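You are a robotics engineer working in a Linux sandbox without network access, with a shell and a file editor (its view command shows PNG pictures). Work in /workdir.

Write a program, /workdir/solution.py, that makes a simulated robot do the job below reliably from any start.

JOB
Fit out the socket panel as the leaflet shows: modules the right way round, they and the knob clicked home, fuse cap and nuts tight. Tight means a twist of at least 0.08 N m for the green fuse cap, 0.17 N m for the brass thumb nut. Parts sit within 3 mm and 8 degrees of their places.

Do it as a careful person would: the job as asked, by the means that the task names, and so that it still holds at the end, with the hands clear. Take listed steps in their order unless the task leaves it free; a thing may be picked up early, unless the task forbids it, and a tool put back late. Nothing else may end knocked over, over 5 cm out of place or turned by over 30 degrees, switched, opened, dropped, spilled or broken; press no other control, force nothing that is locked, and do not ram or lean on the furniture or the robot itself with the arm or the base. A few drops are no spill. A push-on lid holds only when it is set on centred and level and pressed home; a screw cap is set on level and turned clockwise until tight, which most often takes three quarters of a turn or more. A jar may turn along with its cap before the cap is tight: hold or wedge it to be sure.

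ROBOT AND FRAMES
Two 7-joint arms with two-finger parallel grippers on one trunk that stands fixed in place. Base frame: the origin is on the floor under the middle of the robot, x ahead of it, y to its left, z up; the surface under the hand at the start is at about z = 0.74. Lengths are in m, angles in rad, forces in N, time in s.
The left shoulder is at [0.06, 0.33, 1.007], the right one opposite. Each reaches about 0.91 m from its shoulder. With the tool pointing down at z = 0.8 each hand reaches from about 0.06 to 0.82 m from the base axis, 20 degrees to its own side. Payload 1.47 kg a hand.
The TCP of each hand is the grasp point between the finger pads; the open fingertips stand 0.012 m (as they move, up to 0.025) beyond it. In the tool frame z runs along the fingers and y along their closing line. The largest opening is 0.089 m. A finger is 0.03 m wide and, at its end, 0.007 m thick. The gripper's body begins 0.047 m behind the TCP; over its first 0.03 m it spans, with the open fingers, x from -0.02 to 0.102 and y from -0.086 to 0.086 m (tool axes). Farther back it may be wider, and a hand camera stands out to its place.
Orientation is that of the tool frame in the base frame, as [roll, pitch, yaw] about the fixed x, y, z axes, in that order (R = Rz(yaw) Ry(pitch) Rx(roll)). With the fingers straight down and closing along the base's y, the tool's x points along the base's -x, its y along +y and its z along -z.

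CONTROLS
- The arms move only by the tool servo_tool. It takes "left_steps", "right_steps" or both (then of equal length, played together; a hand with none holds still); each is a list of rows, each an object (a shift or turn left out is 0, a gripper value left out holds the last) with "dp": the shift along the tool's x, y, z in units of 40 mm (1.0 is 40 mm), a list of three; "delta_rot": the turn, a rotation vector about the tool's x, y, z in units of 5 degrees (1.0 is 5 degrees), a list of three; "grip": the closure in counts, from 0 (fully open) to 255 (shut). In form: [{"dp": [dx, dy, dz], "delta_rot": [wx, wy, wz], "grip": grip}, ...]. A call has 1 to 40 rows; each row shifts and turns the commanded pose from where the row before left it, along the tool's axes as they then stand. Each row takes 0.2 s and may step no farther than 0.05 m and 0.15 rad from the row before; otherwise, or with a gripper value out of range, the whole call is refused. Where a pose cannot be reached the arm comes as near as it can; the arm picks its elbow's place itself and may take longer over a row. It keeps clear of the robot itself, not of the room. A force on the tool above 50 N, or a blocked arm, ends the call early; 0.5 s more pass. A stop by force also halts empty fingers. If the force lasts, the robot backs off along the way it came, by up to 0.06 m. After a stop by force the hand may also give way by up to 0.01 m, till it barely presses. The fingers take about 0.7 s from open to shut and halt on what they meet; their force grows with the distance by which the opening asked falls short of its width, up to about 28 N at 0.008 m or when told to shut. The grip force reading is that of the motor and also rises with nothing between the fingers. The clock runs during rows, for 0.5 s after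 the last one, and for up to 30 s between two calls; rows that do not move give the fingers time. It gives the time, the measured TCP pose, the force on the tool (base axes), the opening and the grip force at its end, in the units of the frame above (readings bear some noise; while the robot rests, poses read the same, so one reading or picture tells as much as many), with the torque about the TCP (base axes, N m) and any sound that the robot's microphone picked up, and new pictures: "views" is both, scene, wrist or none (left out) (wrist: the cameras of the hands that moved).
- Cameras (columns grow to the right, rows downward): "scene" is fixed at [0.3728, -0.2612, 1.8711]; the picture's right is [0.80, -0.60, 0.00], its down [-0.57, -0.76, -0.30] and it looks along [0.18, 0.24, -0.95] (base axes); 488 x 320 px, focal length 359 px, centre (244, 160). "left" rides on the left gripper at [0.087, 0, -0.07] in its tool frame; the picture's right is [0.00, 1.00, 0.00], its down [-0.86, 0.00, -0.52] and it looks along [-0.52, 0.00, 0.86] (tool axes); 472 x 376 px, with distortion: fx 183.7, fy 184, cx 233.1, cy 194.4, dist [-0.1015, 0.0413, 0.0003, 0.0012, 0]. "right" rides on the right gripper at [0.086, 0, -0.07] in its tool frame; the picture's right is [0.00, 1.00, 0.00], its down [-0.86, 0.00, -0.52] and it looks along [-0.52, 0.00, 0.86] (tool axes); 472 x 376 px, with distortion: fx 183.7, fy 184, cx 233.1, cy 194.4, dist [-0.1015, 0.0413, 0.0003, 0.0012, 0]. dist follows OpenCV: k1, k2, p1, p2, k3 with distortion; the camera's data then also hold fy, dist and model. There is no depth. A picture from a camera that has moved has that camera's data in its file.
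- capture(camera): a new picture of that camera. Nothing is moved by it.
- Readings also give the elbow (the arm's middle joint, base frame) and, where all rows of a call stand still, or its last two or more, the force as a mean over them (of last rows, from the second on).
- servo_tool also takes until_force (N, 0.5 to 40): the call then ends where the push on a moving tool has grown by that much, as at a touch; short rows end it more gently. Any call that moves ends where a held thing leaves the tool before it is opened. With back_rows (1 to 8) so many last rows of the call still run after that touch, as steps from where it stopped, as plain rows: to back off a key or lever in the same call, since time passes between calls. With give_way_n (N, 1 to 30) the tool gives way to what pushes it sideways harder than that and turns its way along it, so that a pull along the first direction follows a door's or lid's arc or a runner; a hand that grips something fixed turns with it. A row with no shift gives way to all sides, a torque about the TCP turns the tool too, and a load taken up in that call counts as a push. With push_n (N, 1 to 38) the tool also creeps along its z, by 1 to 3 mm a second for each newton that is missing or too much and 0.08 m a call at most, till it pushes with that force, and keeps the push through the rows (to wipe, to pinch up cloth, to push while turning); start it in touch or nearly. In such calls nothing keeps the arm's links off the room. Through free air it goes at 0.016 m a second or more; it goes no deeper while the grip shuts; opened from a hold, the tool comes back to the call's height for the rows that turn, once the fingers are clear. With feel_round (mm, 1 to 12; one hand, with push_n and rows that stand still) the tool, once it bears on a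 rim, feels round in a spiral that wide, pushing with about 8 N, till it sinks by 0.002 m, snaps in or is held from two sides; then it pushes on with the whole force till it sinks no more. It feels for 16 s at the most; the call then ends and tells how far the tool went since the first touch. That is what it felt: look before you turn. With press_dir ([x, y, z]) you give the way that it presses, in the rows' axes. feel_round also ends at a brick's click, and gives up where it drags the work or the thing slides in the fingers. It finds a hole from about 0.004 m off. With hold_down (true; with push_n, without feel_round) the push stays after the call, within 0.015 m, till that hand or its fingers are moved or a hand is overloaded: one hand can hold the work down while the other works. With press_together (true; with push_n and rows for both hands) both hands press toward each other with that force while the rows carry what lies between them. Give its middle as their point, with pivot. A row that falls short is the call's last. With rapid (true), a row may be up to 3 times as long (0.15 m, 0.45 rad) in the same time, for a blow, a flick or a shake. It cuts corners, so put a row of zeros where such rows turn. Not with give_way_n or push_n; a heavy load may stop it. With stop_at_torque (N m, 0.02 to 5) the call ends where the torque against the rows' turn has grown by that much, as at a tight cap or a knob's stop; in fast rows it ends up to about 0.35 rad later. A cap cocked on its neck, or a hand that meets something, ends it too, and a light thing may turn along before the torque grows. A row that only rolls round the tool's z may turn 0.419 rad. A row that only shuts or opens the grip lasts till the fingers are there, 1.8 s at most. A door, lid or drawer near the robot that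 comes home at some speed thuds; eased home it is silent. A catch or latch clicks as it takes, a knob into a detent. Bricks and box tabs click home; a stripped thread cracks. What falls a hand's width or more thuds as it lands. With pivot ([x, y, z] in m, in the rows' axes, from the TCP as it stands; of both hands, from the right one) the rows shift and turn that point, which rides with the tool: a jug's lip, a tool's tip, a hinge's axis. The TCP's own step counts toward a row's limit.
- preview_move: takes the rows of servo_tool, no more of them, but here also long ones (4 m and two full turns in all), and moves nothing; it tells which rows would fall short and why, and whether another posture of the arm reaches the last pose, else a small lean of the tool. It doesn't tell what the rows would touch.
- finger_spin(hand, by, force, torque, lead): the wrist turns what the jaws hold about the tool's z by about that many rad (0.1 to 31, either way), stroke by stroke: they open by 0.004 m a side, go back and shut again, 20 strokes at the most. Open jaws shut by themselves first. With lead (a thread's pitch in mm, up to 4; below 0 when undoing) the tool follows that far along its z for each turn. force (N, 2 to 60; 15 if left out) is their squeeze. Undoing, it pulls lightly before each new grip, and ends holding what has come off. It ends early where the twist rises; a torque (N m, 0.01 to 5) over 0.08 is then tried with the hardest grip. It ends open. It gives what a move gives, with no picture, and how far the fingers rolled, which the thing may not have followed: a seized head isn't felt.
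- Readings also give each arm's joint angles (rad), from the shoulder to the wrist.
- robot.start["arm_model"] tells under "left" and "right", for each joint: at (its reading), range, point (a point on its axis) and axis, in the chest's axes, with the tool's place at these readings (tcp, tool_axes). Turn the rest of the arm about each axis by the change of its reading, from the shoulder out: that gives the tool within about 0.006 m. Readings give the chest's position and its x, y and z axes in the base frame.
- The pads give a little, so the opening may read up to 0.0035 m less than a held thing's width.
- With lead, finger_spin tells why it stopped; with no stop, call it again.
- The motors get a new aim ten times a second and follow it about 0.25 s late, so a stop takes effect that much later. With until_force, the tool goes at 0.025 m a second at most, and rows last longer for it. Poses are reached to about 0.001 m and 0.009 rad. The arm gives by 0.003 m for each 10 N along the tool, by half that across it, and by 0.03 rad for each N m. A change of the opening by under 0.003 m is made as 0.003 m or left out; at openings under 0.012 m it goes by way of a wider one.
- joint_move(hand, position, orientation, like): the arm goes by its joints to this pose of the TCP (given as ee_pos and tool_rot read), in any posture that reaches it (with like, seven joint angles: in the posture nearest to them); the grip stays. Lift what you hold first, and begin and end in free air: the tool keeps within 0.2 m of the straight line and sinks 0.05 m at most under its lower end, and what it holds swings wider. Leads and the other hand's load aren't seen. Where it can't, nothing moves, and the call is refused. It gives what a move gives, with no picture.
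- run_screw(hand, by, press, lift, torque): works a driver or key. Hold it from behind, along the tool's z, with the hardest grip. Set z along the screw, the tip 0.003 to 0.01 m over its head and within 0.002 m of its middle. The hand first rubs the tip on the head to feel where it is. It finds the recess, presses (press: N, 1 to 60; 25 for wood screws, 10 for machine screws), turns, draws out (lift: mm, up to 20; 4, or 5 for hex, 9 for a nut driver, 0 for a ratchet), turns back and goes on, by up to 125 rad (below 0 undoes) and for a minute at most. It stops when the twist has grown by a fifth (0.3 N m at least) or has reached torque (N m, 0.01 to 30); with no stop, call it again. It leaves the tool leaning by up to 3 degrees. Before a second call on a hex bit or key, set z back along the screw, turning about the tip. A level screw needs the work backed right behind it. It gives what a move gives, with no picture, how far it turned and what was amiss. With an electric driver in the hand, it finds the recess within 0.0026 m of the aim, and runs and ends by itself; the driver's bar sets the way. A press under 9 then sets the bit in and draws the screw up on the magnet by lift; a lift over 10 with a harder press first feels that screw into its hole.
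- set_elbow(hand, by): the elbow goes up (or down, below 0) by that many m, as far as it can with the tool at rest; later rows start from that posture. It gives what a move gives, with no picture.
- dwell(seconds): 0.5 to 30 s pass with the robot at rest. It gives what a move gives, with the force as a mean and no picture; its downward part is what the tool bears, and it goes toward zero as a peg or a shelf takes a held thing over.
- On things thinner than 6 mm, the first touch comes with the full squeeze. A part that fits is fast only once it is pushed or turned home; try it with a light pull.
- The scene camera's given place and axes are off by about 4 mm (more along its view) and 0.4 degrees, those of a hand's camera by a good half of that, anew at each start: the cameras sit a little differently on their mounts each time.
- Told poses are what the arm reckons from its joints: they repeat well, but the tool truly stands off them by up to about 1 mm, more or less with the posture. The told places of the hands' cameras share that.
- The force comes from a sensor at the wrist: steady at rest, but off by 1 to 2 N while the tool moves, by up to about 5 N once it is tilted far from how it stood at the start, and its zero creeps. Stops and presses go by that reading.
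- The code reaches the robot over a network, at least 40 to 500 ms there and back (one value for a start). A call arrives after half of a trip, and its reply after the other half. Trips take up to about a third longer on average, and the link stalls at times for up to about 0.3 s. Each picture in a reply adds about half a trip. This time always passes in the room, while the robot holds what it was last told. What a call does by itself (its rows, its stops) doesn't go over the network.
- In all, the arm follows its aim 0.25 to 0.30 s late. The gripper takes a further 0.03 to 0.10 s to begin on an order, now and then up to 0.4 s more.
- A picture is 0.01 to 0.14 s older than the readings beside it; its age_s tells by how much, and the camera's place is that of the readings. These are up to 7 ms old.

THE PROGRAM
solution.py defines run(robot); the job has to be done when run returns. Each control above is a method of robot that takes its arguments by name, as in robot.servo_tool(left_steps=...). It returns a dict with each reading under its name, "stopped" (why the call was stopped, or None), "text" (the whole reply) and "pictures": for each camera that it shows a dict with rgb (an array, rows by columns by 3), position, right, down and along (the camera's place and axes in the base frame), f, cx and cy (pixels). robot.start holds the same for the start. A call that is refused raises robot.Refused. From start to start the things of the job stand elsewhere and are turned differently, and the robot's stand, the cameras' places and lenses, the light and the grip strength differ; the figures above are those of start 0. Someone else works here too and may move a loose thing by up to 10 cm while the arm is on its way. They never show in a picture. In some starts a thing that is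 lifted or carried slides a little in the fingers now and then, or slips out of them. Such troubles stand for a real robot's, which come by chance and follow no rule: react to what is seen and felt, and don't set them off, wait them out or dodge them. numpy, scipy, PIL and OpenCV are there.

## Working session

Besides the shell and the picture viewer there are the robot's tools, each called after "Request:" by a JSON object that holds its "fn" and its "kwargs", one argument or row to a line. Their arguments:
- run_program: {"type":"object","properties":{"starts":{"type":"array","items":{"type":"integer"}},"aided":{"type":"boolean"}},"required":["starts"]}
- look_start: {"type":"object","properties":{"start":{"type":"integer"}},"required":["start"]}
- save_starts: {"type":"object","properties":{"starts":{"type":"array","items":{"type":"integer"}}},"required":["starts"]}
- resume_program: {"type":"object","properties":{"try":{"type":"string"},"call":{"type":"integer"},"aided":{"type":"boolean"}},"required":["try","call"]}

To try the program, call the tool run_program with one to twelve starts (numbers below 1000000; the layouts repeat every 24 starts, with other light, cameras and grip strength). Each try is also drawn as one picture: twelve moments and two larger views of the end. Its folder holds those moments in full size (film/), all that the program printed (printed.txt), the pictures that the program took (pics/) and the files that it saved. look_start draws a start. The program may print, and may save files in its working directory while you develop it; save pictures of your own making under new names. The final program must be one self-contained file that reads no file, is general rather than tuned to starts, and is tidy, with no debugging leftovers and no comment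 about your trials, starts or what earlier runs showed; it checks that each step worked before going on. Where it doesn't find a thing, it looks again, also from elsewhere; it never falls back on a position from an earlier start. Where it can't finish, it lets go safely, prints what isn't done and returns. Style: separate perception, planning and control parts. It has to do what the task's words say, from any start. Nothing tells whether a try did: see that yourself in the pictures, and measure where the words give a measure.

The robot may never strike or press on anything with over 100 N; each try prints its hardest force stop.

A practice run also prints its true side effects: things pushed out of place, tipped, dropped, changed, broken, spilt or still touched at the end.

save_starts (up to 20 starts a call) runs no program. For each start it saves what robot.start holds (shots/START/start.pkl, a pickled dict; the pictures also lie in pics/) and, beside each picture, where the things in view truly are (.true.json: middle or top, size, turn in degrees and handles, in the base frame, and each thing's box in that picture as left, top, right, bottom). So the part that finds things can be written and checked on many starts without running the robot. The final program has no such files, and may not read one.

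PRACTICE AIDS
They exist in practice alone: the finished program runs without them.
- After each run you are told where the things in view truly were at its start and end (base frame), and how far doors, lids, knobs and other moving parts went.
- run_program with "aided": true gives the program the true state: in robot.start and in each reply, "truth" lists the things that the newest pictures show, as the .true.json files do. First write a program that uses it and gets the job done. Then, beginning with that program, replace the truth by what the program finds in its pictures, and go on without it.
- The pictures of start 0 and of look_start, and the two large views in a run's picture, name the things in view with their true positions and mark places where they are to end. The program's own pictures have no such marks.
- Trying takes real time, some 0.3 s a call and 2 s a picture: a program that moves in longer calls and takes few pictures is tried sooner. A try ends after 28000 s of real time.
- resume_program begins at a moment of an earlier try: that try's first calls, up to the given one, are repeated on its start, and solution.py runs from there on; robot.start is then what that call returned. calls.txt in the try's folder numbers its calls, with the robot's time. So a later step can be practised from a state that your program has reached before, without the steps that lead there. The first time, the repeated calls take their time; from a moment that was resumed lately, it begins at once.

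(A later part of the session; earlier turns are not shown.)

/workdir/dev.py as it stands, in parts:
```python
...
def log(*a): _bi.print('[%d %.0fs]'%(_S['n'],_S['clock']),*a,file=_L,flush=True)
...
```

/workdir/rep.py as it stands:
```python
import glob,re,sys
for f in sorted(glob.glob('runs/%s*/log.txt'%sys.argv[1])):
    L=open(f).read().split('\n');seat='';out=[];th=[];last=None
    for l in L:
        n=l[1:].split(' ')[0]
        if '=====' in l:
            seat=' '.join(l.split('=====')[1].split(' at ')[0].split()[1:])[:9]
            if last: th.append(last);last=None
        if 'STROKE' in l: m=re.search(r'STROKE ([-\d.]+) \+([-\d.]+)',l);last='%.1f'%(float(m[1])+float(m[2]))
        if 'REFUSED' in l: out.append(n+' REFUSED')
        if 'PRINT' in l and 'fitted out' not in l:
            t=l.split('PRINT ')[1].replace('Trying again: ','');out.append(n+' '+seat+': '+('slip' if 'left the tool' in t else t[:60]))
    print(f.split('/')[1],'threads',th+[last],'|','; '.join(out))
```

Request:
{"fn": "run_program", "kwargs": {
  "starts": [37,38,39,40,41,42,43,44,45,46,47],
  "aided": true
}}

```text
start 37: the program ran to its end; ended at 1682 s after 876 calls; force stops 0; side effects: none; picture: runs/030_start37/film.png
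truly, at the start (base frame, m): narrow cover plate middle [0.7, 0.02, 0.756], turned -90.0 degrees; wide cover plate middle [0.78, 0.02, 0.756], turned -90.0 degrees; white socket module middle [0.452, -0.213, 0.756], turned -75.0 degrees; white socket module middle [0.507, -0.325, 0.756], turned -119.0 degrees; white socket module middle [0.574, -0.276, 0.756], turned -88.0 degrees; grey charger module middle [0.706, -0.468, 0.756], turned 88.0 degrees; blue timer module middle [0.674, -0.26, 0.761], turned -46.0 degrees; white switch module middle [0.446, 0.246, 0.757], turned -55.0 degrees; white switch module middle [0.529, 0.409, 0.751], turned 114.0 degrees; white switch module middle [0.506, 0.311, 0.757], turned -92.0 degrees; white switch module middle [0.455, 0.296, 0.757], turned -86.0 degrees; red switch module middle [0.677, 0.286, 0.751], turned -141.0 degrees; amber pilot light middle [0.553, 0.355, 0.749], turned -161.0 degrees; black timer knob middle [0.652, -0.338, 0.748], turned 115.0 degrees; green fuse cap middle [0.658, 0.367, 0.754], turned 116.0 degrees; brass thumb nut middle [0.845, -0.175, 0.746], turned 21.0 degrees
truly, at the end (base frame, m): narrow cover plate middle [0.529, 0.02, 0.774], turned -90.0 degrees; wide cover plate middle [0.596, 0.02, 0.774], turned -90.0 degrees; white socket module middle [0.596, 0.049, 0.77], turned -90.0 degrees; white socket module middle [0.596, -0.065, 0.77], turned -90.0 degrees; white socket module middle [0.596, -0.008, 0.77], turned -90.0 degrees; grey charger module middle [0.596, -0.122, 0.77], turned -90.0 degrees; blue timer module middle [0.596, 0.106, 0.775], turned -90.0 degrees; white switch module middle [0.529, -0.122, 0.772], turned -90.0 degrees; white switch module middle [0.529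, 0.049, 0.771], turned -89.0 degrees; white switch module middle [0.529, -0.008, 0.771], turned -89.0 degrees; white switch module middle [0.529, -0.065, 0.771], turned -90.0 degrees; red switch module middle [0.529, 0.163, 0.771], turned -89.0 degrees; amber pilot light middle [0.529, 0.106, 0.771], turned 76.0 degrees; black timer knob middle [0.596, 0.106, 0.795], turned 157.0 degrees; green fuse cap middle [0.596, 0.163, 0.793], turned 123.0 degrees; brass thumb nut middle [0.596, -0.17, 0.784], turned 161.0 degrees
[876] The panel is fitted out.
done 20 calls 876 views 88 clock 1681.5 real 2534 elbow y -0.3859 retries 3

start 38: the program ran to its end; ended at 2351 s after 1243 calls; force stops 0; side effects: none; picture: runs/030_start38/film.png
truly, at the start (base frame, m): narrow cover plate middle [0.701, 0.026, 0.756], turned -91.0 degrees; wide cover plate middle [0.781, 0.025, 0.756], turned -91.0 degrees; white socket module middle [0.435, -0.157, 0.756], turned -84.0 degrees; white socket module middle [0.491, -0.258, 0.756], turned -66.0 degrees; white socket module middle [0.582, -0.272, 0.756], turned -85.0 degrees; grey charger module middle [0.609, -0.344, 0.756], turned -87.0 degrees; blue timer module middle [0.672, -0.265, 0.761], turned -103.0 degrees; white switch module middle [0.417, 0.278, 0.757], turned -98.0 degrees; white switch module middle [0.499, 0.392, 0.751], turned -61.0 degrees; white switch module middle [0.483, 0.269, 0.757], turned -78.0 degrees; white switch module middle [0.576, 0.312, 0.751], turned -103.0 degrees; red switch module middle [0.642, 0.303, 0.751], turned -160.0 degrees; amber pilot light middle [0.421, 0.088, 0.749], turned 90.0 degrees; black timer knob middle [0.734, -0.383, 0.748], turned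 69.0 degrees; green fuse cap middle [0.768, 0.431, 0.754], turned -106.0 degrees; brass thumb nut middle [0.767, -0.229, 0.746], turned -85.0 degrees
truly, at the end (base frame, m): white cartridge fuse middle [0.718, 0.273, 0.76], turned 83.0 degrees; narrow cover plate middle [0.701, 0.026, 0.756], turned -91.0 degrees; wide cover plate middle [0.781, 0.025, 0.756], turned -91.0 degrees; white socket module middle [0.596, 0.049, 0.77], turned -90.0 degrees; white socket module middle [0.596, -0.008, 0.77], turned -90.0 degrees; white socket module middle [0.596, -0.065, 0.77], turned -90.0 degrees; grey charger module middle [0.596, -0.122, 0.77], turned -90.0 degrees; blue timer module middle [0.343, -0.08, 0.761], turned 149.0 degrees; white switch module middle [0.529, -0.122, 0.771], turned -90.0 degrees; white switch module middle [0.529, 0.049, 0.771], turned -90.0 degrees; white switch module middle [0.529, -0.065, 0.771], turned -90.0 degrees; white switch module middle [0.529, -0.008, 0.771], turned -91.0 degrees; red switch module middle [0.529, 0.163, 0.771], turned -90.0 degrees; amber pilot light middle [0.529, 0.106, 0.771], turned 91.0 degrees; black timer knob middle [0.598, 0.11, 0.762], turned 117.0 degrees; green fuse cap middle [0.768, 0.431, 0.754], turned -106.0 degrees
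[453] SKIP the timer at 86 mm in the wide row could not be fitted
[1242] SKIP the timer knob was not found
[1242] Stopping: the timer knob was not found.
[1243] Not fitted: timer, timer knob, fuse, fuse cap, narrow plate, wide plate, thumb nut, thumb nut, thumb nut, thumb nut.
done 10 calls 1243 views 321 clock 2350.8 real 2871 elbow y -0.3709 retries 25

start 39: the simulator could not run this start; take another

start 40: the program ran to its end; ended at 1792 s after 828 calls; force stops 0; side effects: none; picture: runs/030_start40/film.png
truly, at the start (base frame, m): white cartridge fuse middle [0.738, 0.206, 0.76], turned 80.0 degrees; narrow cover plate middle [0.695, -0.043, 0.756], turned -92.0 degrees; wide cover plate middle [0.775, -0.045, 0.756], turned -92.0 degrees; white socket module middle [0.465, -0.406, 0.756], turned -88.0 degrees; white socket module middle [0.42, -0.336, 0.756], turned -89.0 degrees; white socket module middle [0.537, -0.377, 0.756], turned -80.0 degrees; grey charger module middle [0.612, -0.45, 0.756], turned 108.0 degrees; blue timer module middle [0.677, -0.289, 0.761], turned -99.0 degrees; white switch module middle [0.397, 0.169, 0.757], turned -113.0 degrees; white switch module middle [0.521, 0.337, 0.751], turned -71.0 degrees; white switch module middle [0.487, 0.184, 0.751], turned 24.0 degrees; white switch module middle [0.525, 0.248, 0.757], turned -89.0 degrees; red switch module middle [0.673, 0.21, 0.757], turned -72.0 degrees; amber pilot light middle [0.874, 0.296, 0.749], turned -54.0 degrees; black timer knob middle [0.593, -0.537, 0.748], turned -110.0 degrees; green fuse cap middle [0.736, 0.301, 0.754], turned 72.0 degrees
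truly, at the end (base frame, m): narrow cover plate middle [0.529, -0.08, 0.774], turned -90.0 degrees; wide cover plate middle [0.596, -0.08, 0.774], turned -90.0 degrees; white socket module middle [0.596, -0.165, 0.77], turned -91.0 degrees; white socket module middle [0.596, -0.051, 0.77], turned -90.0 degrees; white socket module middle [0.596, -0.108, 0.77], turned -90.0 degrees; grey charger module middle [0.596, -0.222, 0.77], turned -90.0 degrees; blue timer module middle [0.596, 0.006, 0.775], turned -90.0 degrees; white switch module middle [0.529, -0.222, 0.771], turned -89.0 degrees; white switch module middle [0.529, -0.051, 0.771], turned -90.0 degrees; white switch module middle [0.529, -0.165, 0.771], turned -90.0 degrees; white switch module middle [0.529, -0.108, 0.771], turned -90.0 degrees; red switch module middle [0.529, 0.063, 0.771], turned -90.0 degrees; amber pilot light middle [0.529, 0.006, 0.771], turned -49.0 degrees; black timer knob middle [0.596, 0.006, 0.795], turned -69.0 degrees; green fuse cap middle [0.596, 0.063, 0.793], turned 49.0 degrees; brass thumb nut middle [0.529, -0.27, 0.784], turned 95.0 degrees
[828] The panel is fitted out.
done 20 calls 828 views 80 clock 1791.8 real 2544 elbow y -0.4049 retries 1

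start 41: the program ran to its end; ended at 2848 s after 1326 calls; force stops 0; side effects: none; picture: runs/030_start41/film.png
truly, at the start (base frame, m): white cartridge fuse middle [0.782, 0.292, 0.76], turned 60.0 degrees; narrow cover plate middle [0.7, 0.02, 0.756], turned -90.0 degrees; wide cover plate middle [0.78, 0.02, 0.756], turned -90.0 degrees; white socket module middle [0.499, -0.269, 0.756], turned -75.0 degrees; white socket module middle [0.441, -0.334, 0.756], turned -86.0 degrees; white socket module middle [0.606, -0.31, 0.756], turned -86.0 degrees; grey charger module middle [0.557, -0.412, 0.756], turned 159.0 degrees; blue timer module middle [0.682, -0.311, 0.761], turned -69.0 degrees; white switch module middle [0.441, 0.205, 0.757], turned -121.0 degrees; white switch module middle [0.365, 0.38, 0.751], turned 60.0 degrees; white switch module middle [0.472, 0.324, 0.757], turned -107.0 degrees; white switch module middle [0.584, 0.314, 0.757], turned -67.0 degrees; red switch module middle [0.666, 0.303, 0.751], turned 66.0 degrees; amber pilot light middle [0.82, 0.403, 0.749], turned -169.0 degrees; black timer knob middle [0.704, -0.403, 0.748], turned -8.0 degrees; green fuse cap middle [0.76, 0.408, 0.754], turned 83.0 degrees
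truly, at the end (base frame, m): narrow cover plate middle [0.528, 0.02, 0.774], turned -90.0 degrees; wide cover plate middle [0.595, 0.021, 0.774], turned -90.0 degrees; white socket module middle [0.596, 0.049, 0.77], turned -90.0 degrees; white socket module middle [0.596, -0.008, 0.77], turned -90.0 degrees; white socket module middle [0.596, -0.065, 0.77], turned -90.0 degrees; grey charger module middle [0.596, -0.122, 0.77], turned -90.0 degrees; blue timer module middle [0.596, 0.106, 0.775], turned -90.0 degrees; white switch module middle [0.529, -0.122, 0.771], turned -90.0 degrees; white switch module middle [0.529, -0.008, 0.771], turned -89.0 degrees; white switch module middle [0.529, 0.049, 0.771], turned -90.0 degrees; white switch module middle [0.529, -0.065, 0.771], turned -90.0 degrees; red switch module middle [0.529, 0.163, 0.772], turned -90.0 degrees; amber pilot light middle [0.529, 0.106, 0.771], turned -46.0 degrees; black timer knob middle [0.596, 0.106, 0.795], turned 34.0 degrees; green fuse cap middle [0.596, 0.163, 0.793], turned 72.0 degrees; brass thumb nut middle [0.529, -0.17, 0.784], turned 83.0 degrees
[1326] The panel is fitted out.
done 20 calls 1326 views 302 clock 2847.4 real 3375 elbow y -0.3651 retries 7

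start 42: the program ran to its end; ended at 1951 s after 934 calls; force stops 1, the hardest at 50 N; side effects: none; picture: runs/030_start42/film.png
truly, at the start (base frame, m): narrow cover plate middle [0.692, -0.003, 0.756], turned -89.0 degrees; wide cover plate middle [0.772, -0.001, 0.756], turned -89.0 degrees; white socket module middle [0.512, -0.262, 0.756], turned -75.0 degrees; white socket module middle [0.55, -0.332, 0.756], turned -90.0 degrees; white socket module middle [0.631, -0.276, 0.756], turned -109.0 degrees; grey charger module middle [0.584, -0.42, 0.756], turned 6.0 degrees; blue timer module middle [0.701, -0.308, 0.761], turned -72.0 degrees; white switch module middle [0.524, 0.28, 0.757], turned -114.0 degrees; white switch module middle [0.45, 0.311, 0.757], turned -84.0 degrees; white switch module middle [0.586, 0.276, 0.757], turned -109.0 degrees; white switch module middle [0.574, 0.37, 0.757], turned -104.0 degrees; red switch module middle [0.646, 0.303, 0.751], turned -36.0 degrees; amber pilot light middle [0.809, 0.3, 0.749], turned -80.0 degrees; black timer knob middle [0.728, -0.422, 0.748], turned -100.0 degrees; green fuse cap middle [0.655, 0.46, 0.754], turned 7.0 degrees; brass thumb nut middle [0.792, -0.244, 0.746], turned 86.0 degrees
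truly, at the end (base frame, m): narrow cover plate middle [0.529, 0.02, 0.774], turned -90.0 degrees; wide cover plate middle [0.596, 0.019, 0.774], turned -90.0 degrees; white socket module middle [0.596, 0.048, 0.77], turned -90.0 degrees; white socket module middle [0.596, -0.066, 0.77], turned -90.0 degrees; white socket module middle [0.596, -0.009, 0.77], turned -90.0 degrees; grey charger module middle [0.596, -0.123, 0.77], turned -90.0 degrees; blue timer module middle [0.596, 0.105, 0.775], turned -90.0 degrees; white switch module middle [0.529, -0.123, 0.771], turned -90.0 degrees; white switch module middle [0.529, -0.065, 0.771], turned -90.0 degrees; white switch module middle [0.529, -0.008, 0.771], turned -91.0 degrees; white switch module middle [0.529, 0.049, 0.771], turned -90.0 degrees; red switch module middle [0.529, 0.162, 0.771], turned -91.0 degrees; amber pilot light middle [0.529, 0.105, 0.771], turned -71.0 degrees; black timer knob middle [0.596, 0.105, 0.795], turned -36.0 degrees; green fuse cap middle [0.596, 0.162, 0.793], turned -153.0 degrees; brass thumb nut middle [0.529, -0.17, 0.784], turned -154.0 degrees
[934] The panel is fitted out.
done 20 calls 934 views 96 clock 1951.0 real 2667 elbow y -0.366 retries 5

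start 43: the program ran to its end; ended at 1489 s after 745 calls; force stops 0; side effects: none; picture: runs/030_start43/film.png
truly, at the start (base frame, m): narrow cover plate middle [0.721, 0.039, 0.756], turned -90.0 degrees; wide cover plate middle [0.801, 0.039, 0.756], turned -90.0 degrees; white socket module middle [0.445, -0.224, 0.756], turned -97.0 degrees; white socket module middle [0.437, -0.345, 0.756], turned -113.0 degrees; white socket module middle [0.564, -0.274, 0.756], turned -56.0 degrees; grey charger module middle [0.52, -0.445, 0.756], turned 39.0 degrees; blue timer module middle [0.675, -0.227, 0.761], turned -43.0 degrees; white switch module middle [0.514, 0.322, 0.757], turned -76.0 degrees; white switch module middle [0.425, 0.317, 0.751], turned 0.0 degrees; white switch module middle [0.573, 0.306, 0.757], turned -113.0 degrees; white switch module middle [0.569, 0.402, 0.757], turned -115.0 degrees; red switch module middle [0.711, 0.291, 0.757], turned -74.0 degrees; amber pilot light middle [0.641, 0.291, 0.749], turned -147.0 degrees; black timer knob middle [0.682, -0.302, 0.748], turned -136.0 degrees; green fuse cap middle [0.713, 0.36, 0.754], turned 90.0 degrees; brass thumb nut middle [0.782, -0.214, 0.746], turned 104.0 degrees
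truly, at the end (base frame, m): narrow cover plate middle [0.529, 0.02, 0.774], turned -90.0 degrees; wide cover plate middle [0.596, 0.02, 0.774], turned -90.0 degrees; white socket module middle [0.596, 0.049, 0.77], turned -90.0 degrees; white socket module middle [0.596, -0.065, 0.77], turned -90.0 degrees; white socket module middle [0.596, -0.008, 0.771], turned -90.0 degrees; grey charger module middle [0.596, -0.122, 0.77], turned -90.0 degrees; blue timer module middle [0.596, 0.106, 0.775], turned -90.0 degrees; white switch module middle [0.529, -0.065, 0.771], turned -90.0 degrees; white switch module middle [0.529, -0.122, 0.771], turned -90.0 degrees; white switch module middle [0.529, -0.008, 0.771], turned -90.0 degrees; white switch module middle [0.529, 0.049, 0.771], turned -90.0 degrees; red switch module middle [0.529, 0.163, 0.771], turned -90.0 degrees; amber pilot light middle [0.529, 0.106, 0.771], turned 92.0 degrees; black timer knob middle [0.596, 0.106, 0.795], turned -90.0 degrees; green fuse cap middle [0.596, 0.163, 0.793], turned 79.0 degrees; brass thumb nut middle [0.596, -0.17, 0.784], turned 155.0 degrees
[745] The panel is fitted out.
done 20 calls 745 views 69 clock 1489.4 real 2320 elbow y -0.369 retries None

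start 44: the simulator could not run this start; take another

start 45: the program ran to its end; ended at 1757 s after 764 calls; force stops 0; side effects: none; picture: runs/030_start45/film.png
truly, at the start (base frame, m): white cartridge fuse middle [0.659, 0.378, 0.76], turned 113.0 degrees; narrow cover plate middle [0.69, 0.013, 0.756], turned -88.0 degrees; wide cover plate middle [0.77, 0.016, 0.756], turned -88.0 degrees; white socket module middle [0.462, -0.259, 0.756], turned -111.0 degrees; white socket module middle [0.415, -0.405, 0.756], turned 1.0 degrees; white socket module middle [0.555, -0.27, 0.756], turned -65.0 degrees; grey charger module middle [0.534, -0.475, 0.756], turned 86.0 degrees; blue timer module middle [0.673, -0.28, 0.761], turned 97.0 degrees; white switch module middle [0.431, 0.217, 0.757], turned -57.0 degrees; white switch module middle [0.522, 0.383, 0.757], turned -101.0 degrees; white switch module middle [0.494, 0.279, 0.757], turned -92.0 degrees; white switch module middle [0.553, 0.33, 0.757], turned -110.0 degrees; red switch module middle [0.656, 0.308, 0.757], turned -87.0 degrees; amber pilot light middle [0.711, 0.274, 0.749], turned -62.0 degrees; black timer knob middle [0.539, -0.423, 0.748], turned 171.0 degrees; green fuse cap middle [0.789, 0.472, 0.754], turned 157.0 degrees
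truly, at the end (base frame, m): narrow cover plate middle [0.529, 0.02, 0.774], turned -90.0 degrees; wide cover plate middle [0.596, 0.02, 0.774], turned -90.0 degrees; white socket module middle [0.596, 0.049, 0.77], turned -90.0 degrees; white socket module middle [0.596, -0.065, 0.77], turned -90.0 degrees; white socket module middle [0.596, -0.008, 0.77], turned -91.0 degrees; grey charger module middle [0.596, -0.122, 0.77], turned -90.0 degrees; blue timer module middle [0.596, 0.106, 0.775], turned -90.0 degrees; white switch module middle [0.529, -0.122, 0.771], turned -90.0 degrees; white switch module middle [0.529, 0.049, 0.771], turned -90.0 degrees; white switch module middle [0.529, -0.065, 0.771], turned -89.0 degrees; white switch module middle [0.529, -0.008, 0.771], turned -90.0 degrees; red switch module middle [0.529, 0.163, 0.771], turned -90.0 degrees; amber pilot light middle [0.529, 0.106, 0.77], turned 92.0 degrees; black timer knob middle [0.596, 0.106, 0.795], turned -127.0 degrees; green fuse cap middle [0.596, 0.163, 0.793], turned 129.0 degrees; brass thumb nut middle [0.529, -0.17, 0.784], turned -9.0 degrees
[764] The panel is fitted out.
done 20 calls 764 views 74 clock 1757.2 real 2516 elbow y -0.3801 retries 2

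start 46: the program ran to its end; ended at 1630 s after 828 calls; force stops 0; side effects: none; picture: runs/030_start46/film.png
truly, at the start (base frame, m): narrow cover plate middle [0.69, 0.058, 0.756], turned -86.0 degrees; wide cover plate middle [0.77, 0.064, 0.756], turned -86.0 degrees; white socket module middle [0.405, -0.166, 0.756], turned -87.0 degrees; white socket module middle [0.624, -0.294, 0.756], turned -91.0 degrees; white socket module middle [0.496, -0.246, 0.756], turned -71.0 degrees; grey charger module middle [0.604, -0.355, 0.756], turned 10.0 degrees; blue timer module middle [0.674, -0.218, 0.761], turned -102.0 degrees; white switch module middle [0.457, 0.255, 0.757], turned -106.0 degrees; white switch module middle [0.392, 0.374, 0.757], turned -56.0 degrees; white switch module middle [0.508, 0.35, 0.751], turned -167.0 degrees; white switch module middle [0.502, 0.434, 0.757], turned -74.0 degrees; red switch module middle [0.659, 0.336, 0.751], turned 114.0 degrees; amber pilot light middle [0.398, 0.107, 0.749], turned -75.0 degrees; black timer knob middle [0.582, -0.234, 0.748], turned 172.0 degrees; green fuse cap middle [0.718, 0.468, 0.754], turned 88.0 degrees; brass thumb nut middle [0.731, -0.227, 0.746], turned 64.0 degrees
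truly, at the end (base frame, m): narrow cover plate middle [0.529, 0.07, 0.774], turned -90.0 degrees; wide cover plate middle [0.595, 0.07, 0.774], turned -90.0 degrees; white socket module middle [0.596, 0.098, 0.77], turned -90.0 degrees; white socket module middle [0.596, -0.016, 0.771], turned -89.0 degrees; white socket module middle [0.596, 0.041, 0.77], turned -90.0 degrees; grey charger module middle [0.596, -0.073, 0.77], turned -90.0 degrees; blue timer module middle [0.596, 0.156, 0.775], turned -90.0 degrees; white switch module middle [0.529, -0.072, 0.771], turned -90.0 degrees; white switch module middle [0.529, 0.042, 0.771], turned -90.0 degrees; white switch module middle [0.529, -0.016, 0.771], turned -90.0 degrees; white switch module middle [0.529, 0.099, 0.771], turned -90.0 degrees; red switch module middle [0.529, 0.213, 0.771], turned -90.0 degrees; amber pilot light middle [0.529, 0.156, 0.772], turned 105.0 degrees; black timer knob middle [0.596, 0.155, 0.795], turned -125.0 degrees; green fuse cap middle [0.596, 0.213, 0.793], turned 108.0 degrees; brass thumb nut middle [0.529, -0.12, 0.784], turned 60.0 degrees
[828] The panel is fitted out.
done 20 calls 828 views 81 clock 1630.0 real 2480 elbow y -0.3392 retries 1

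start 47: the program ran to its end; ended at 1643 s after 756 calls; force stops 0; side effects: none; picture: runs/030_start47/film.png
truly, at the start (base frame, m): white cartridge fuse middle [0.648, 0.285, 0.76], turned 77.0 degrees; narrow cover plate middle [0.694, -0.071, 0.756], turned -87.0 degrees; wide cover plate middle [0.774, -0.066, 0.756], turned -87.0 degrees; white socket module middle [0.423, -0.334, 0.756], turned -111.0 degrees; white socket module middle [0.453, -0.412, 0.756], turned 81.0 degrees; white socket module middle [0.532, -0.355, 0.756], turned -116.0 degrees; grey charger module middle [0.609, -0.455, 0.756], turned -87.0 degrees; blue timer module middle [0.68, -0.359, 0.761], turned -16.0 degrees; white switch module middle [0.42, 0.158, 0.757], turned -115.0 degrees; white switch module middle [0.37, 0.235, 0.751], turned 36.0 degrees; white switch module middle [0.507, 0.235, 0.757], turned -69.0 degrees; white switch module middle [0.622, 0.194, 0.757], turned -80.0 degrees; red switch module middle [0.673, 0.169, 0.757], turned -77.0 degrees; amber pilot light middle [0.737, 0.224, 0.749], turned -168.0 degrees; black timer knob middle [0.751, -0.415, 0.748], turned 78.0 degrees; green fuse cap middle [0.754, 0.29, 0.754], turned -141.0 degrees
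truly, at the end (base frame, m): narrow cover plate middle [0.529, -0.079, 0.774], turned -90.0 degrees; wide cover plate middle [0.597, -0.079, 0.774], turned -90.0 degrees; white socket module middle [0.596, -0.051, 0.77], turned -90.0 degrees; white socket module middle [0.596, -0.165, 0.77], turned -90.0 degrees; white socket module middle [0.596, -0.108, 0.77], turned -90.0 degrees; grey charger module middle [0.596, -0.222, 0.77], turned -90.0 degrees; blue timer module middle [0.596, 0.006, 0.775], turned -90.0 degrees; white switch module middle [0.529, -0.222, 0.771], turned -90.0 degrees; white switch module middle [0.529, -0.165, 0.771], turned -90.0 degrees; white switch module middle [0.529, -0.108, 0.771], turned -90.0 degrees; white switch module middle [0.529, -0.051, 0.771], turned -90.0 degrees; red switch module middle [0.529, 0.063, 0.771], turned -90.0 degrees; amber pilot light middle [0.529, 0.006, 0.771], turned 76.0 degrees; black timer knob middle [0.596, 0.006, 0.795], turned 105.0 degrees; green fuse cap middle [0.596, 0.063, 0.793], turned -163.0 degrees; brass thumb nut middle [0.529, 0.11, 0.784], turned 125.0 degrees
[756] The panel is fitted out.
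done 20 calls 756 views 72 clock 1642.9 real 2443 elbow y -0.381 retries 1
```

```bash
cd /workdir && python3 rep.py 030 | cut -c1-1500; cat lg.sh; ls runs | grep 030
```

```text
030_start37 threads ['18.7', '38.1', '37.8', '38.1', '38.0'] | 180 white swi: slip; 199 white swi: the white switch is not where it was.; 287 white swi: there is no clear way for the left arm.
030_start38 threads [None] | 132 timer: slip; 222 timer: the timer has been moved.; 225 timer: the timer has been moved.; 228 timer: the timer has been moved.; 231 timer: the timer has been moved.; 236 timer: the timer has been moved.; 240 timer: the timer has been moved.; 244 timer: the timer has been moved.; 248 timer: the timer has been moved.; 281 timer: the timer is not where it was.; 306 timer: the timer has been moved.; 356 timer: the timer has been moved.; 361 timer: the timer has been moved.; 364 timer: the timer has been moved.; 437 timer: the timer has been moved.; 440 timer: the timer has been moved.; 443 timer: the timer has been moved.; 453 timer: the timer is not where it was.; 453 timer: SKIP the timer at 86 mm in the wide row could not be fitted; 463 white swi: slip; 620 white swi: slip; 847 timer kno: the timer knob at 86 mm in the wide row is not in its place.; 884 timer kno: the fingers did not close on the timer knob as planned.; 921 timer kno: the fingers did not close on the timer knob as planned.; 961 timer kno: the fingers did not close on the timer knob as planned.; 1000 timer kno: the fingers did not close on the timer knob as planned.; 1242 timer kno: SKIP the timer knob was not found; 1242 timer kno: Stopping: the timer knob was not found.; 1243 timer kno: Not fitted: timer, timer knob, fuse, fuse cap, narrow plate,
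030_start39 threads [None] | 
030_start40 threads ['18.8', '38.0', '38.3', '38.3', '38.2'] | 228 white swi: the white switch is not where it was.
030_start41 threads ['18.8', '38.1', '38.5', '38.2', '37.9'] | 315 white swi: the white switch is not where it was.; 332 white swi: the white switch is not where it was.; 402 white swi: the white switch is not where it was.; 487 white swi: the white switch is not where it was.; 529 white swi: the white switch is not where it was.; 594 white swi: the white switch is not where it was.; 670 white swi: the white switch is not where it was.
030_start42 threads ['19.1', '38.4', '38.3', '38.2', '38.1'] | 161 white swi: slip; 420 red switc: slip; 657 thumb nut: slip; 712 thumb nut: there is no clear way for the right arm.; 713 thumb nut: there is no clear way for the right arm.
030_start43 threads ['18.8', '38.1', '38.0', '38.5', '37.9'] | 
030_start44 threads [None] | 
030_start45 threads ['18.7', '38.1', '38.4', '38.1', '38.2'] | 97 socket: the socket is not where it was.; 515 thumb nut: slip
030_start46 threads ['18.8', '38.3', '38.2', '38.0', '38.0'] | 137 timer: slip
030_start47 threads ['18.8', '38.1', '38.1', '38.0', '38.2'] | 130 timer: the timer is not where it was.
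#!/bin/bash
# lg.sh run [from to] : condensed log
awk -v a=${2:-0} -v b=${3:-99999} '{n=substr($1,2)+0} n>=a && n<=b' runs/$1/log.txt | sed "s/stopped in row \([0-9]*\) ([a-z]* hand)/row\1/; s/.press_dir.: \[[^]]*\], //; s/  */ /g; s/\[ /[/g; s/TRUE-err/T/; s/.hardest press[^']*., //; s/.stops so far[^']*.,* *//; s/servo //; s/^\[\([0-9]*\) [0-9]*s\]/\1/; s/'//g; s/until_force/uf/; s/give_way_n/gw/" | if [ -z "$Q" ]; then sed "s/ q \[[^]]*\]//"; else cat; fi | if [ -z "$ALL" ]; then grep -v "TRIM\|^[0-9]* [lr] [0-9]* p .*w[0-9.]* *$\|^[0-9]* joint . 0 p .*w[0-9.]* *$"; else cat; fi
030_start37
030_start38
030_start39
030_start40
030_start41
030_start42
030_start43
030_start44
030_start45
030_start46
030_start47
```

```bash
cd /workdir && grep -v "^\[[0-9]* [0-9]*s\]     " runs/030_start38/log.txt | sed -n '/===== the timer at/,/===== the white/p' | cut -c1-210 | head -70
```

```text
[119 241s] ===== the timer at 86 mm in the wide row real 1204
[119 241s] PLAN right (670.5 -265.8 783.1 tw77 ln-0) w42/56  -> (595.6 105.5 797.1 tw90 ln-0) SEATS 0.09
[121 245s] TRIM d[-0.6  1.3 -0.4] r[-0.16, 0.06, 0.26] -> d[-0.6  1.3 -0.4] r[-0.16, 0.06, 0.26]
[122 245s]   view 22 right
[122 245s] AGAIN True 0.67/0.85 d[ 0.4  0.  -0. ] r[-0.0, 0.0, -0.89] TRUE-err [-1.2 -0.8  0. ] yaw -103.0 tilt 0 foot 0.74
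[123 247s] TRIM d[ 0.6 -0.3 -0.1] r[-0.23, 0.02, 0.01] -> d[ 0.6 -0.3 -0.1] r[-0.23, 0.02, 0.01]
[132 263s] PRINT Trying again: the right arm was stopped (right hand): the held thing left the tool.
[135 269s] TRIM d[-0.3 -0.6 -0.1] r[-0.09, 0.01, 0.08] -> d[-0.3 -0.6 -0.1] r[-0.09, 0.01, 0.08]
[136 269s]   view 23 right
[137 274s] TRIM d[ 0.7 -0.6 -0.1] r[-0.13, 0.03, -0.17] -> d[ 0.7 -0.6 -0.1] r[-0.13, 0.03, -0.17]
[138 274s]   view 24 right
[139 278s] TRIM d[-0.1  0.7 -0.2] r[-0.09, -0.23, -0.06] -> d[-0.1  0.7 -0.2] r[-0.09, -0.23, -0.06]
[140 282s] TRIM d[-0.7 -0.4  0. ] r[0.21, 0.07, -0.27] -> d[-0.7 -0.4  0. ] r[0.21, 0.07, -0.27]
[141 282s]   view 25 left
[141 282s] SEARCHED timer  [('0.58', '', array([ 429.5, -115.5,  761. ]), 'TRUE-err [-10.4   0.2   0. ] yaw -99.0 tilt 90 foot 0.74')]
[142 286s] TRIM d[0.  0.3 0.1] r[-0.02, 0.23, 0.06] -> d[0.  0.3 0.1] r[-0.02, 0.23, 0.06]
[143 289s] TRIM d[0.2 0.  0.1] r[0.08, 0.22, -0.1] -> d[0.2 0.  0.1] r[0.08, 0.22, -0.1]
[144 289s]   view 26 right
[144 289s] AGAIN True 0.63/0.86 d[ 1.1 -0.  -0. ] r[-0.0, 0.0, -0.56] TRUE-err [-9.4  0.4  0. ] yaw -99.0 tilt 90 foot 0.74
[144 289s] ORIENT False [ 1.  -0.2 -0. ] [-0.  0. -1.]
[145 294s] TRIM d[-0.1  0.6  0.2] r[0.03, -0.23, -0.03] -> d[-0.1  0.6  0.2] r[0.03, -0.23, -0.03]
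[146 294s]   view 27 right
[146 294s] AGAIN True 0.62/0.57 d[-2.2  0.2  0. ] r[-0.0, -0.0, 0.12] TRUE-err [-2.2 -0.8  0. ] yaw -99.0 tilt 90 foot 0.74
[146 294s] ORIENT False [ 1.  -0.1 -0. ] [-0. -0. -1.]
[147 296s] TRIM d[ 0.6 -0.2  0.1] r[0.03, -0.23, -0.03] -> d[ 0.6 -0.2  0.1] r[0.03, -0.23, -0.03]
[148 296s]   view 28 right
[148 296s] AGAIN True 0.64/0.60 d[-0.2  0.3  0. ] r[-0.0, -0.0, -0.02] TRUE-err [-2.  -0.5  0. ] yaw -99.0 tilt 90 foot 0.74
[148 296s] ORIENT False [-1.   0.1 -0. ] [-0.  0.  1.]
[149 301s] TRIM d[ 0.6  0.3 -0.6] r[-0.09, 0.02, 0.01] -> d[ 0.6  0.3 -0.6] r[-0.09, 0.02, 0.01]
[150 301s]   view 29 right
[150 301s] AGAIN True 0.63/0.84 d[ 2.2 -0.3 -0. ] r[0.0, 0.0, -0.28] TRUE-err [-9.3  0.5  0. ] yaw -99.0 tilt 90 foot 0.74
[150 301s] ORIENT False [-1.   0.1 -0. ] [-0.  0.  1.]
[151 303s] TRIM d[0.1 0.1 0.6] r[-0.02, -0.11, 0.21] -> d[0.1 0.1 0.6] r[-0.02, -0.11, 0.21]
[152 303s]   view 30 right
[152 303s] AGAIN True 0.58/0.87 d[-0.8  0.  -0. ] r[0.0, -0.0, -0.59] TRUE-err [-10.4   0.8   0. ] yaw -99.0 tilt 90 foot 0.74
[152 303s] ORIENT False [ 1.  -0.2  0. ] [ 0. -0. -1.]
[153 308s] TRIM d[ 0.2  0.5 -0.3] r[-0.31, 0.01, 0.08] -> d[ 0.2  0.5 -0.3] r[-0.31, 0.01, 0.08]
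[154 308s]   view 31 right
[154 308s] AGAIN True 0.62/0.51 d[-1.5  0.   0. ] r[-0.0, -0.0, 0.15] TRUE-err [-1.9 -0.8  0. ] yaw -99.0 tilt 90 foot 0.74
[154 308s] ORIENT False [ 1.  -0.2  0. ] [ 0. -0. -1.]
[155 310s] TRIM d[ 0.6  0.4 -0.3] r[-0.2, 0.01, 0.17] -> d[ 0.6  0.4 -0.3] r[-0.2, 0.01, 0.17]
[156 310s]   view 32 right
[156 310s] AGAIN True 0.62/0.53 d[-0.8  0.  -0. ] r[-0.0, -0.0, -0.23] TRUE-err [-1.6 -0.9  0. ] yaw -99.0 tilt 90 foot 0.74
[156 310s] ORIENT False [ 1.  -0.2  0. ] [ 0. -0. -1.]
[157 312s] TRIM d[0.1 0.3 0.6] r[-0.04, 0.19, 0.1] -> d[0.1 0.3 0.6] r[-0.04, 0.19, 0.1]
[158 312s]   view 33 right
[158 312s] AGAIN True 0.57/0.87 d[-1.1  0.2 -0. ] r[-0.0, -0.0, 0.39] TRUE-err [-1.9 -0.6  0. ] yaw -99.0 tilt 90 foot 0.74
[158 312s] ORIENT False [ 1.  -0.2  0. ] [ 0. -0. -1.]
[158 312s] PLAN right (429.3 -115.1 786.1 tw-9 ln-0) w42/56  -> (402.1 0.0 786.1 tw45 ln-0) relay 2.21
[160 316s] TRIM d[0.4 0.2 0.2] r[-0.07, 0.13, -0.05] -> d[0.4 0.2 0.2] r[-0.07, 0.13, -0.05]
[161 316s]   view 34 right
[161 316s] AGAIN True 0.55/0.80 d[-1.3  0.3 -0. ] r[-0.0, -0.0, -0.14] TRUE-err [-2.1 -0.6  0. ] yaw -99.0 tilt 90 foot 0.74
[162 317s] TRIM d[-0.   0.2  0.1] r[-0.07, 0.13, 0.09] -> d[-0.   0.2  0.1] r[-0.07, 0.13, 0.09]
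[169 328s] TRIM d[-0.   0.7 -0.2] r[0.02, 0.19, 0.16] -> d[-0.   0.7 -0.2] r[0.02, 0.19, 0.16]
[170 328s]   view 35 right
[170 328s] HELD 0.46 tool d [-0.3  0.3  0. ] r [-0.  0.  0.] TRUE-err [-1.5 -2.2 -0.2] yaw -45.0 tilt 90 foot 0.77
[176 338s] TRIM d[0.2 0.6 0.1] r[-0.15, 0.11, -0.01] -> d[0.2 0.6 0.1] r[-0.15, 0.11, -0.01]
[177 338s]   view 36 right
[177 338s] AGAIN True 0.64/0.76 d[0.3 0.3 0. ] r[0.0, -0.0, -0.27] TRUE-err [-1.3 -1.4  0. ] yaw -45.0 tilt 90 foot 0.74
[177 338s] ORIENT False [-0.7 -0.7 -0. ] [ 0.  0. -1.]
[178 341s] TRIM d[-0.4  0.1  0.3] r[0.09, -0.29, -0.11] -> d[-0.4  0.1  0.3] r[0.09, -0.29, -0.11]
[179 343s] TRIM d[-0.2 -0.1 -0.4] r[0.26, -0.12, -0.09] -> d[-0.2 -0.1 -0.4] r[0.26, -0.12, -0.09]
[180 343s]   view 37 left
[180 343s] AGAIN True 0.61/0.89 d[ 1.8  2.9 -0. ] r[0.0, -0.0, 0.47] TRUE-err [-6.5 -5.7  0. ] yaw -45.0 tilt 90 foot 0.74
[180 343s] ORIENT False [-0.7 -0.7 -0. ] [-0. -0.  1.]
[181 345s] TRIM d[ 0.  -0.3  0.1] r[0.15, -0.19, -0.03] -> d[ 0.  -0.3  0.1] r[0.15, -0.19, -0.03]
[182 345s]   view 38 left
[182 345s] AGAIN True 0.60/0.88 d[ 0.1  0.3 -0. ] r[-0.0, 0.0, 0.15] TRUE-err [-6.4 -5.6  0. ] yaw -45.0 tilt 90 foot 0.74
[182 345s] ORIENT False [0.7 0.7 0. ] [-0.7  0.7 -0. ]
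[183 348s] TRIM d[-0.1  0.5 -0.2] r[-0.09, -0.11, 0.17] -> d[-0.1  0.5 -0.2] r[-0.09, -0.11, 0.17]
```

```bash
cd /workdir && grep -v "^\[[0-9]* [0-9]*s\]     \|TRIM" runs/030_start38/log.txt | sed -n '/^\[183 /,/===== the white/p' | sed 's/ [0-9]*s\]/]/; s/TRUE-err/T/; s/  */ /g; s/r\[[^]]*\]//; s/foot.*//' | tr '\n' ' ' | sed 's/\[[0-9]*\] view/\nview/g; s/\[[0-9]*\] //g' | cut -c1-260 | head -75; cat t3.py dbg.py
```

```text
from dbg import *
import sys
KINDS={k.name:k for k in list(PARTS)+[FUSE]}
# t3.py run:view:x,y,z(mm)[:r] ... crops around a point with believed parts drawn
ims=[]
for a in sys.argv[1:]:
    run,k,p,*r=a.split(':');x=load(run,'v%03d'%int(k));v=mkview(x,x['mount']);p=np.array(list(map(float,p.split(','))))*MM;r=int(r[0]) if r else 50
    items=[(KINDS[n].shape,Pose(R,q)) for n,R,q in x['loose'] if np.linalg.norm(q-p)<.04] if r%2==0 else []
    ims.append(label(cv2.resize(draw(v,items,s=200/r,box=around(v,p,r),gain=170/np.percentile(v.image,85)),(400,400)),run[4:]+' '+k))
    print(a,[(t['name'][:14],t['centre'],t['yaw'],t['tilt']) for t in x['truth'] if np.linalg.norm(t['centre']-p)<.03])
tile(ims,min(3,len(ims)))
from sol import *
import pickle
def load(run,k): return pickle.load(open(f'runs/{run}/{k}.pkl','rb'))
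def mkview(x,mount=None):
    return View(x['pic'],mount,Pose(x['R'],x['p']) if 'p' in x else None,x.get('w'))
def draw(view,items,s=3,box=None,gain=1.4,flip=False):
    im=cv2.convertScaleAbs(cv2.resize(view.image[...,::-1],None,fx=s,fy=s,interpolation=cv2.INTER_CUBIC),alpha=gain)
    for it in items:
        if len(it)==2: px=edges_in_view(it[0],it[1],view)[1]
        else: px=view.project(it[1](it[0].points))
        for u,v in (px+.5)*s: cv2.circle(im,(int(u),int(v)),1 if s>2.5 else 0,(0,0,255),-1)
    if box is not None:
        im=cv2.copyMakeBorder(im,600,600,600,600,0);b=(np.array(box)*s).astype(int)+600;w=int((box[2]-box[0])*s+.01);h=int((box[3]-box[1])*s+.01);im=im[b[1]:b[1]+h,b[0]:b[0]+w]
    return np.ascontiguousarray(im[::-1,::-1] if flip else im)
def around(view,p,r): 
    u,v=np.round(view.project(p)).astype(int);return (u-r,v-r,u+r,v+r)
def tile(ims,cols,out='v/a.png'):
    ims=list(ims)
    while len(ims)%cols: ims.append(ims[0]*0)
    cv2.imwrite(out,np.vstack([np.hstack(ims[j:j+cols]) for j in range(0,len(ims),cols)]))
def label(im,t): cv2.putText(im,t,(3,14),0,.5,(0,0,0),3);cv2.putText(im,t,(3,14),0,.5,(0,255,255),1);return im

def startviews(i):
    s=pickle.load(open(f'shots/{i}/start.pkl','rb'));V=[View(s['pictures']['scene'])]
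    for k in ('left','right'): V.append(View(s['pictures'][k],None,Pose(Rotation.from_euler('xyz',s[k+'_tool_rot']).as_matrix(),s[k+'_ee_pos']),s[k+'_gripper_width']))
    return V
np.set_printoptions(precision=4,suppress=True,linewidth=200)
```

```bash
cd /workdir && cat > lv.sh <<'EOF'
#!/bin/bash
# lv.sh run from to : perception log, one line per view
awk -v a=${2:-0} -v b=${3:-99999} '{n=substr($1,2)+0} n>=a && n<=b' runs/$1/log.txt | grep -v "^\[[0-9]* [0-9]*s\]     \|TRIM" | sed 's/ [0-9]*s\]/]/; s/TRUE-err/T/; s/  */ /g; s/\[ /[/g; s/ r\[[^]]*\]//; s/foot.*//' | tr '\n' ' ' | sed 's/\[\([0-9]*\)\] view/\n\1 v/g; s/\[[0-9]*\] //g' | cut -c1-${W:-230}
EOF
chmod +x lv.sh; ./lv.sh 030_start38 183 310 | grep -v "^[0-9]* v [0-9]* [a-z]* *$"; python3 t3.py 030_start38:26:432,-115,761:51 030_start38:27:432,-115,761:51 030_start38:28:432,-115,761:51 030_start38:29:432,-115,761:51 030_start38:31:432,-115,761:51 030_start38:33:432,-115,761:50 | cut -c1-200
```

```text
185 v 39 right AGAIN True 0.69/0.77 d[-1.9 -2.5 -0. ] T [-1.2 -1.1 0. ] yaw -45.0 tilt 90  ORIENT False [0.7 0.7 0. ] [0. 0. -1.] 
187 v 40 right AGAIN True 0.66/0.79 d[-0.1 -0.9 0. ] T [-1.4 -1.7 0. ] yaw -45.0 tilt 90  ORIENT False [0.7 0.7 0. ] [0. 0. -1.] 
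189 v 41 right AGAIN True 0.62/0.67 d[0.3 -0.3 0. ] T [-1.4 -1.4 0. ] yaw -45.0 tilt 90  ORIENT False [0.7 0.7 0. ] [0. 0. -1.] 
191 v 42 right AGAIN True 0.64/0.80 d[0.5 0. 0. ] T [-1.2 -1.3 0. ] yaw -45.0 tilt 90  ORIENT False [0.7 0.7 0. ] [0. 0. -1.] 
193 v 43 right AGAIN True 0.53/0.86 d[0.1 -0.2 -0. ] T [-1.7 -1.2 0. ] yaw -45.0 tilt 90  ORIENT False [-0.7 -0.7 -0. ] [-0.7 0.7 -0. ] PLAN left (394.1 -7.4 769.0 tw225 ln-18) w42/56 -> (346.1 -33.1 766.8 tw240 ln72) relay 2.45 
197 v 44 left AGAIN True 0.67/0.95 d[3.1 3. 0. ] T [-5.8 -5.2 0. ] yaw -45.0 tilt 90  
210 v 45 left HELD 0.49 tool d [-0.8 0.1 -0. ] r [-0. 0. 0.] T [-0.6 0.1 8.6] yaw -30.0 tilt 180  
217 v 46 right AGAIN True 0.41/0.72 d[-0.8 1. 0. ] T [-1.6 0.9 0. ] yaw -30.0 tilt 180  ORIENT False [0. 0. -1.] [-0.9 0.5 -0. ] PLAN right (344.0 -34.6 769.0 tw60 ln-18) w42/56 -> (345.4 -52.6 766.1 tw105 ln72) relay 2.41 
222 v 47 right AGAIN True 0.40/0.72 d[-5.9 -9.7 0. ] T [-7.5 -8.7 -10. ] yaw -30.0 tilt 180  PRINT Trying again: the timer has been moved. PLAN right (339.9 -51.3 769.0 tw-30 ln-18) w42/56 -> (345.4 -52.6 766.1 tw105 ln72) relay 2
225 v 48 right AGAIN True 0.38/0.55 d[-3. 11.3 0. ] T [-10.4 2.6 -10. ] yaw -30.0 tilt 180  PRINT Trying again: the timer has been moved. PLAN right (335.1 -33.0 769.0 tw60 ln-18) w42/56 -> (345.4 -52.6 766.1 tw105 ln72) relay 3.0
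228 v 49 right AGAIN True 0.41/0.75 d[3.9 -11.8 0. ] T [-6.5 -9.2 -10. ] yaw -30.0 tilt 180  PRINT Trying again: the timer has been moved. PLAN right (340.9 -51.7 769.0 tw-30 ln-18) w42/56 -> (345.4 -52.6 766.1 tw105 ln72) relay 3
231 v 50 right AGAIN True 0.36/0.66 d[-8.1 14.1 0. ] T [-14.6 4.9 -10. ] yaw -30.0 tilt 180  PRINT Trying again: the timer has been moved. PLAN left (328.4 -35.1 776.1 tw239 ln-0) w42/56 -> (402.1 -0.0 776.1 tw-45 ln-0) relay 3.14
236 v 51 left AGAIN True 0.47/0.83 d[15. -3.2 0. ] T [0.3 1.7 -10. ] yaw -30.0 tilt 180  PRINT Trying again: the timer has been moved. PLAN right (343.3 -38.3 776.1 tw149 ln0) w42/56 -> (402.1 0.0 776.1 tw45 ln0) relay 3.15 
240 v 52 right AGAIN True 0.38/0.94 d[4.5 -8.2 0. ] T [4.8 -6.5 -10. ] yaw -30.0 tilt 180  PRINT Trying again: the timer has been moved. PLAN left (345.8 -45.3 778.3 tw-30 ln10) w42/56 -> (400.4 1.7 778.3 tw-45 ln10) relay 3.14 
244 v 53 left AGAIN True 0.44/0.92 d[-9.8 10.5 0. ] T [-4.9 4. -10. ] yaw -30.0 tilt 180  PRINT Trying again: the timer has been moved. PLAN right (336.9 -38.1 778.3 tw61 ln10) w42/56 -> (400.4 -1.7 778.3 tw45 ln10) relay 3.18 
248 v 54 right AGAIN True 0.45/0.96 d[1.2 -7.7 -0. ] T [-3.7 -3.8 -10. ] yaw -30.0 tilt 180  PRINT Trying again: the timer has been moved. PLAN left (341.9 -39.1 779.7 tw240 ln20) w42/56 -> (396.7 0.0 779.7 tw-0 ln20) relay 3.22 
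252 v 55 left AGAIN True 0.47/0.63 d[-0. 1. 0.] T [-3.8 -2.8 -10. ] yaw -30.0 tilt 180  
263 v 56 left HELD 0.36 tool d [-2.9 -0.2 0. ] r [-0. 0. -0.] T [1.4 0.1 -11.4] yaw 90.0 tilt 179  PLAN right (407.6 0.0 769.0 tw-0 ln-18) w42/56 -> (345.4 -52.6 766.1 tw105 ln72) relay 2.42 
270 v 57 right AGAIN False 0.18/0.38 d[0. 0. 0.] T [1.5 1. -10. ] yaw 90.0 tilt 180  
281 v 60 left SEARCHED timer [('0.45', '', array([401. , -5.3, 761. ]), 'T [-0. 0.7 0. ] yaw 90.0 tilt 180  PRINT Trying again: the timer is not where it was. 
285 v 61 right AGAIN True 0.53/0.93 d[-0.4 8.8 -0. ] T [-0.3 9.5 0. ] yaw 90.0 tilt 180  ORIENT False [0. -1. 0.] [-1. -0. 0.] 
288 v 62 left AGAIN True 0.59/0.96 d[0.7 -8.8 -0. ] T [0.3 -9.5 0. ] yaw 90.0 tilt 180  ORIENT False [0. -1. -0.] [-0. 0. -1.] 
290 v 63 left AGAIN True 0.59/0.96 d[0.1 -0. -0. ] T [0. -9.4 -0. ] yaw 90.0 tilt 180  ORIENT False [-0. 1. 0.] [-0. 0. -1.] 
293 v 64 right AGAIN True 0.52/0.93 d[-0.2 8.7 -0. ] T [-0. 9.2 -0. ] yaw 90.0 tilt 180  ORIENT False [0. -1. -0.] [1. 0. -0.] 
296 v 65 left AGAIN True 0.55/0.63 d[0.8 -7.8 -0. ] T [0.2 -8.5 -0. ] yaw 90.0 tilt 180  ORIENT False [0. 1. 0.] [-0. 0. -1.] 
299 v 66 right AGAIN True 0.51/0.94 d[-0.3 8.8 -0. ] T [-0.2 9.6 -0. ] yaw 90.0 tilt 180  ORIENT False [-0. -1. 0.] [0. 0. 1.] 
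301 v 67 right AGAIN True 0.55/0.54 d[0.2 -9.9 -0. ] T [-0.4 -10.3 -0. ] yaw 90.0 tilt 180  ORIENT False [0. 1. 0.] [-0. 0. -1.] 
303 v 68 right AGAIN True 0.54/0.79 d[0.4 9.8 -0. ] T [0. 9.9 -0. ] yaw 90.0 tilt 180  ORIENT False [0. -1. 0.] [0. 0. 1.] PLAN right (400.9 -6.9 769.0 tw-90 ln-18) w42/56 -> (374.1 -7.7 766.8 tw105 ln72) relay 1.34 
306 v 69 right AGAIN True 0.53/0.53 d[-0.5 -10.2 -0. ] T [-0.7 -10.3 -0. ] yaw 90.0 tilt 180  PRINT Trying again: the timer has been moved. 
310 v 70 right AGAIN True 0.56/0.72 d[0.3 -0.1 -0. ] T [-0.5 -10.4 -0. ] yaw 90.0 tilt 180  ORIENT False [0. 1. -0.] [0. 0. 1.] 
030_start38:26:432,-115,761:51 [('blue timer mod', [0.435, -0.115, 0.761], -99.0, 90)]
030_start38:27:432,-115,761:51 [('blue timer mod', [0.435, -0.115, 0.761], -99.0, 90)]
030_start38:28:432,-115,761:51 [('blue timer mod', [0.435, -0.115, 0.761], -99.0, 90)]
030_start38:29:432,-115,761:51 [('blue timer mod', [0.435, -0.115, 0.761], -99.0, 90)]
030_start38:31:432,-115,761:51 [('blue timer mod', [0.435, -0.115, 0.761], -99.0, 90)]
030_start38:33:432,-115,761:50 [('blue timer mod', [0.435, -0.115, 0.761], -99.0, 90)]
```

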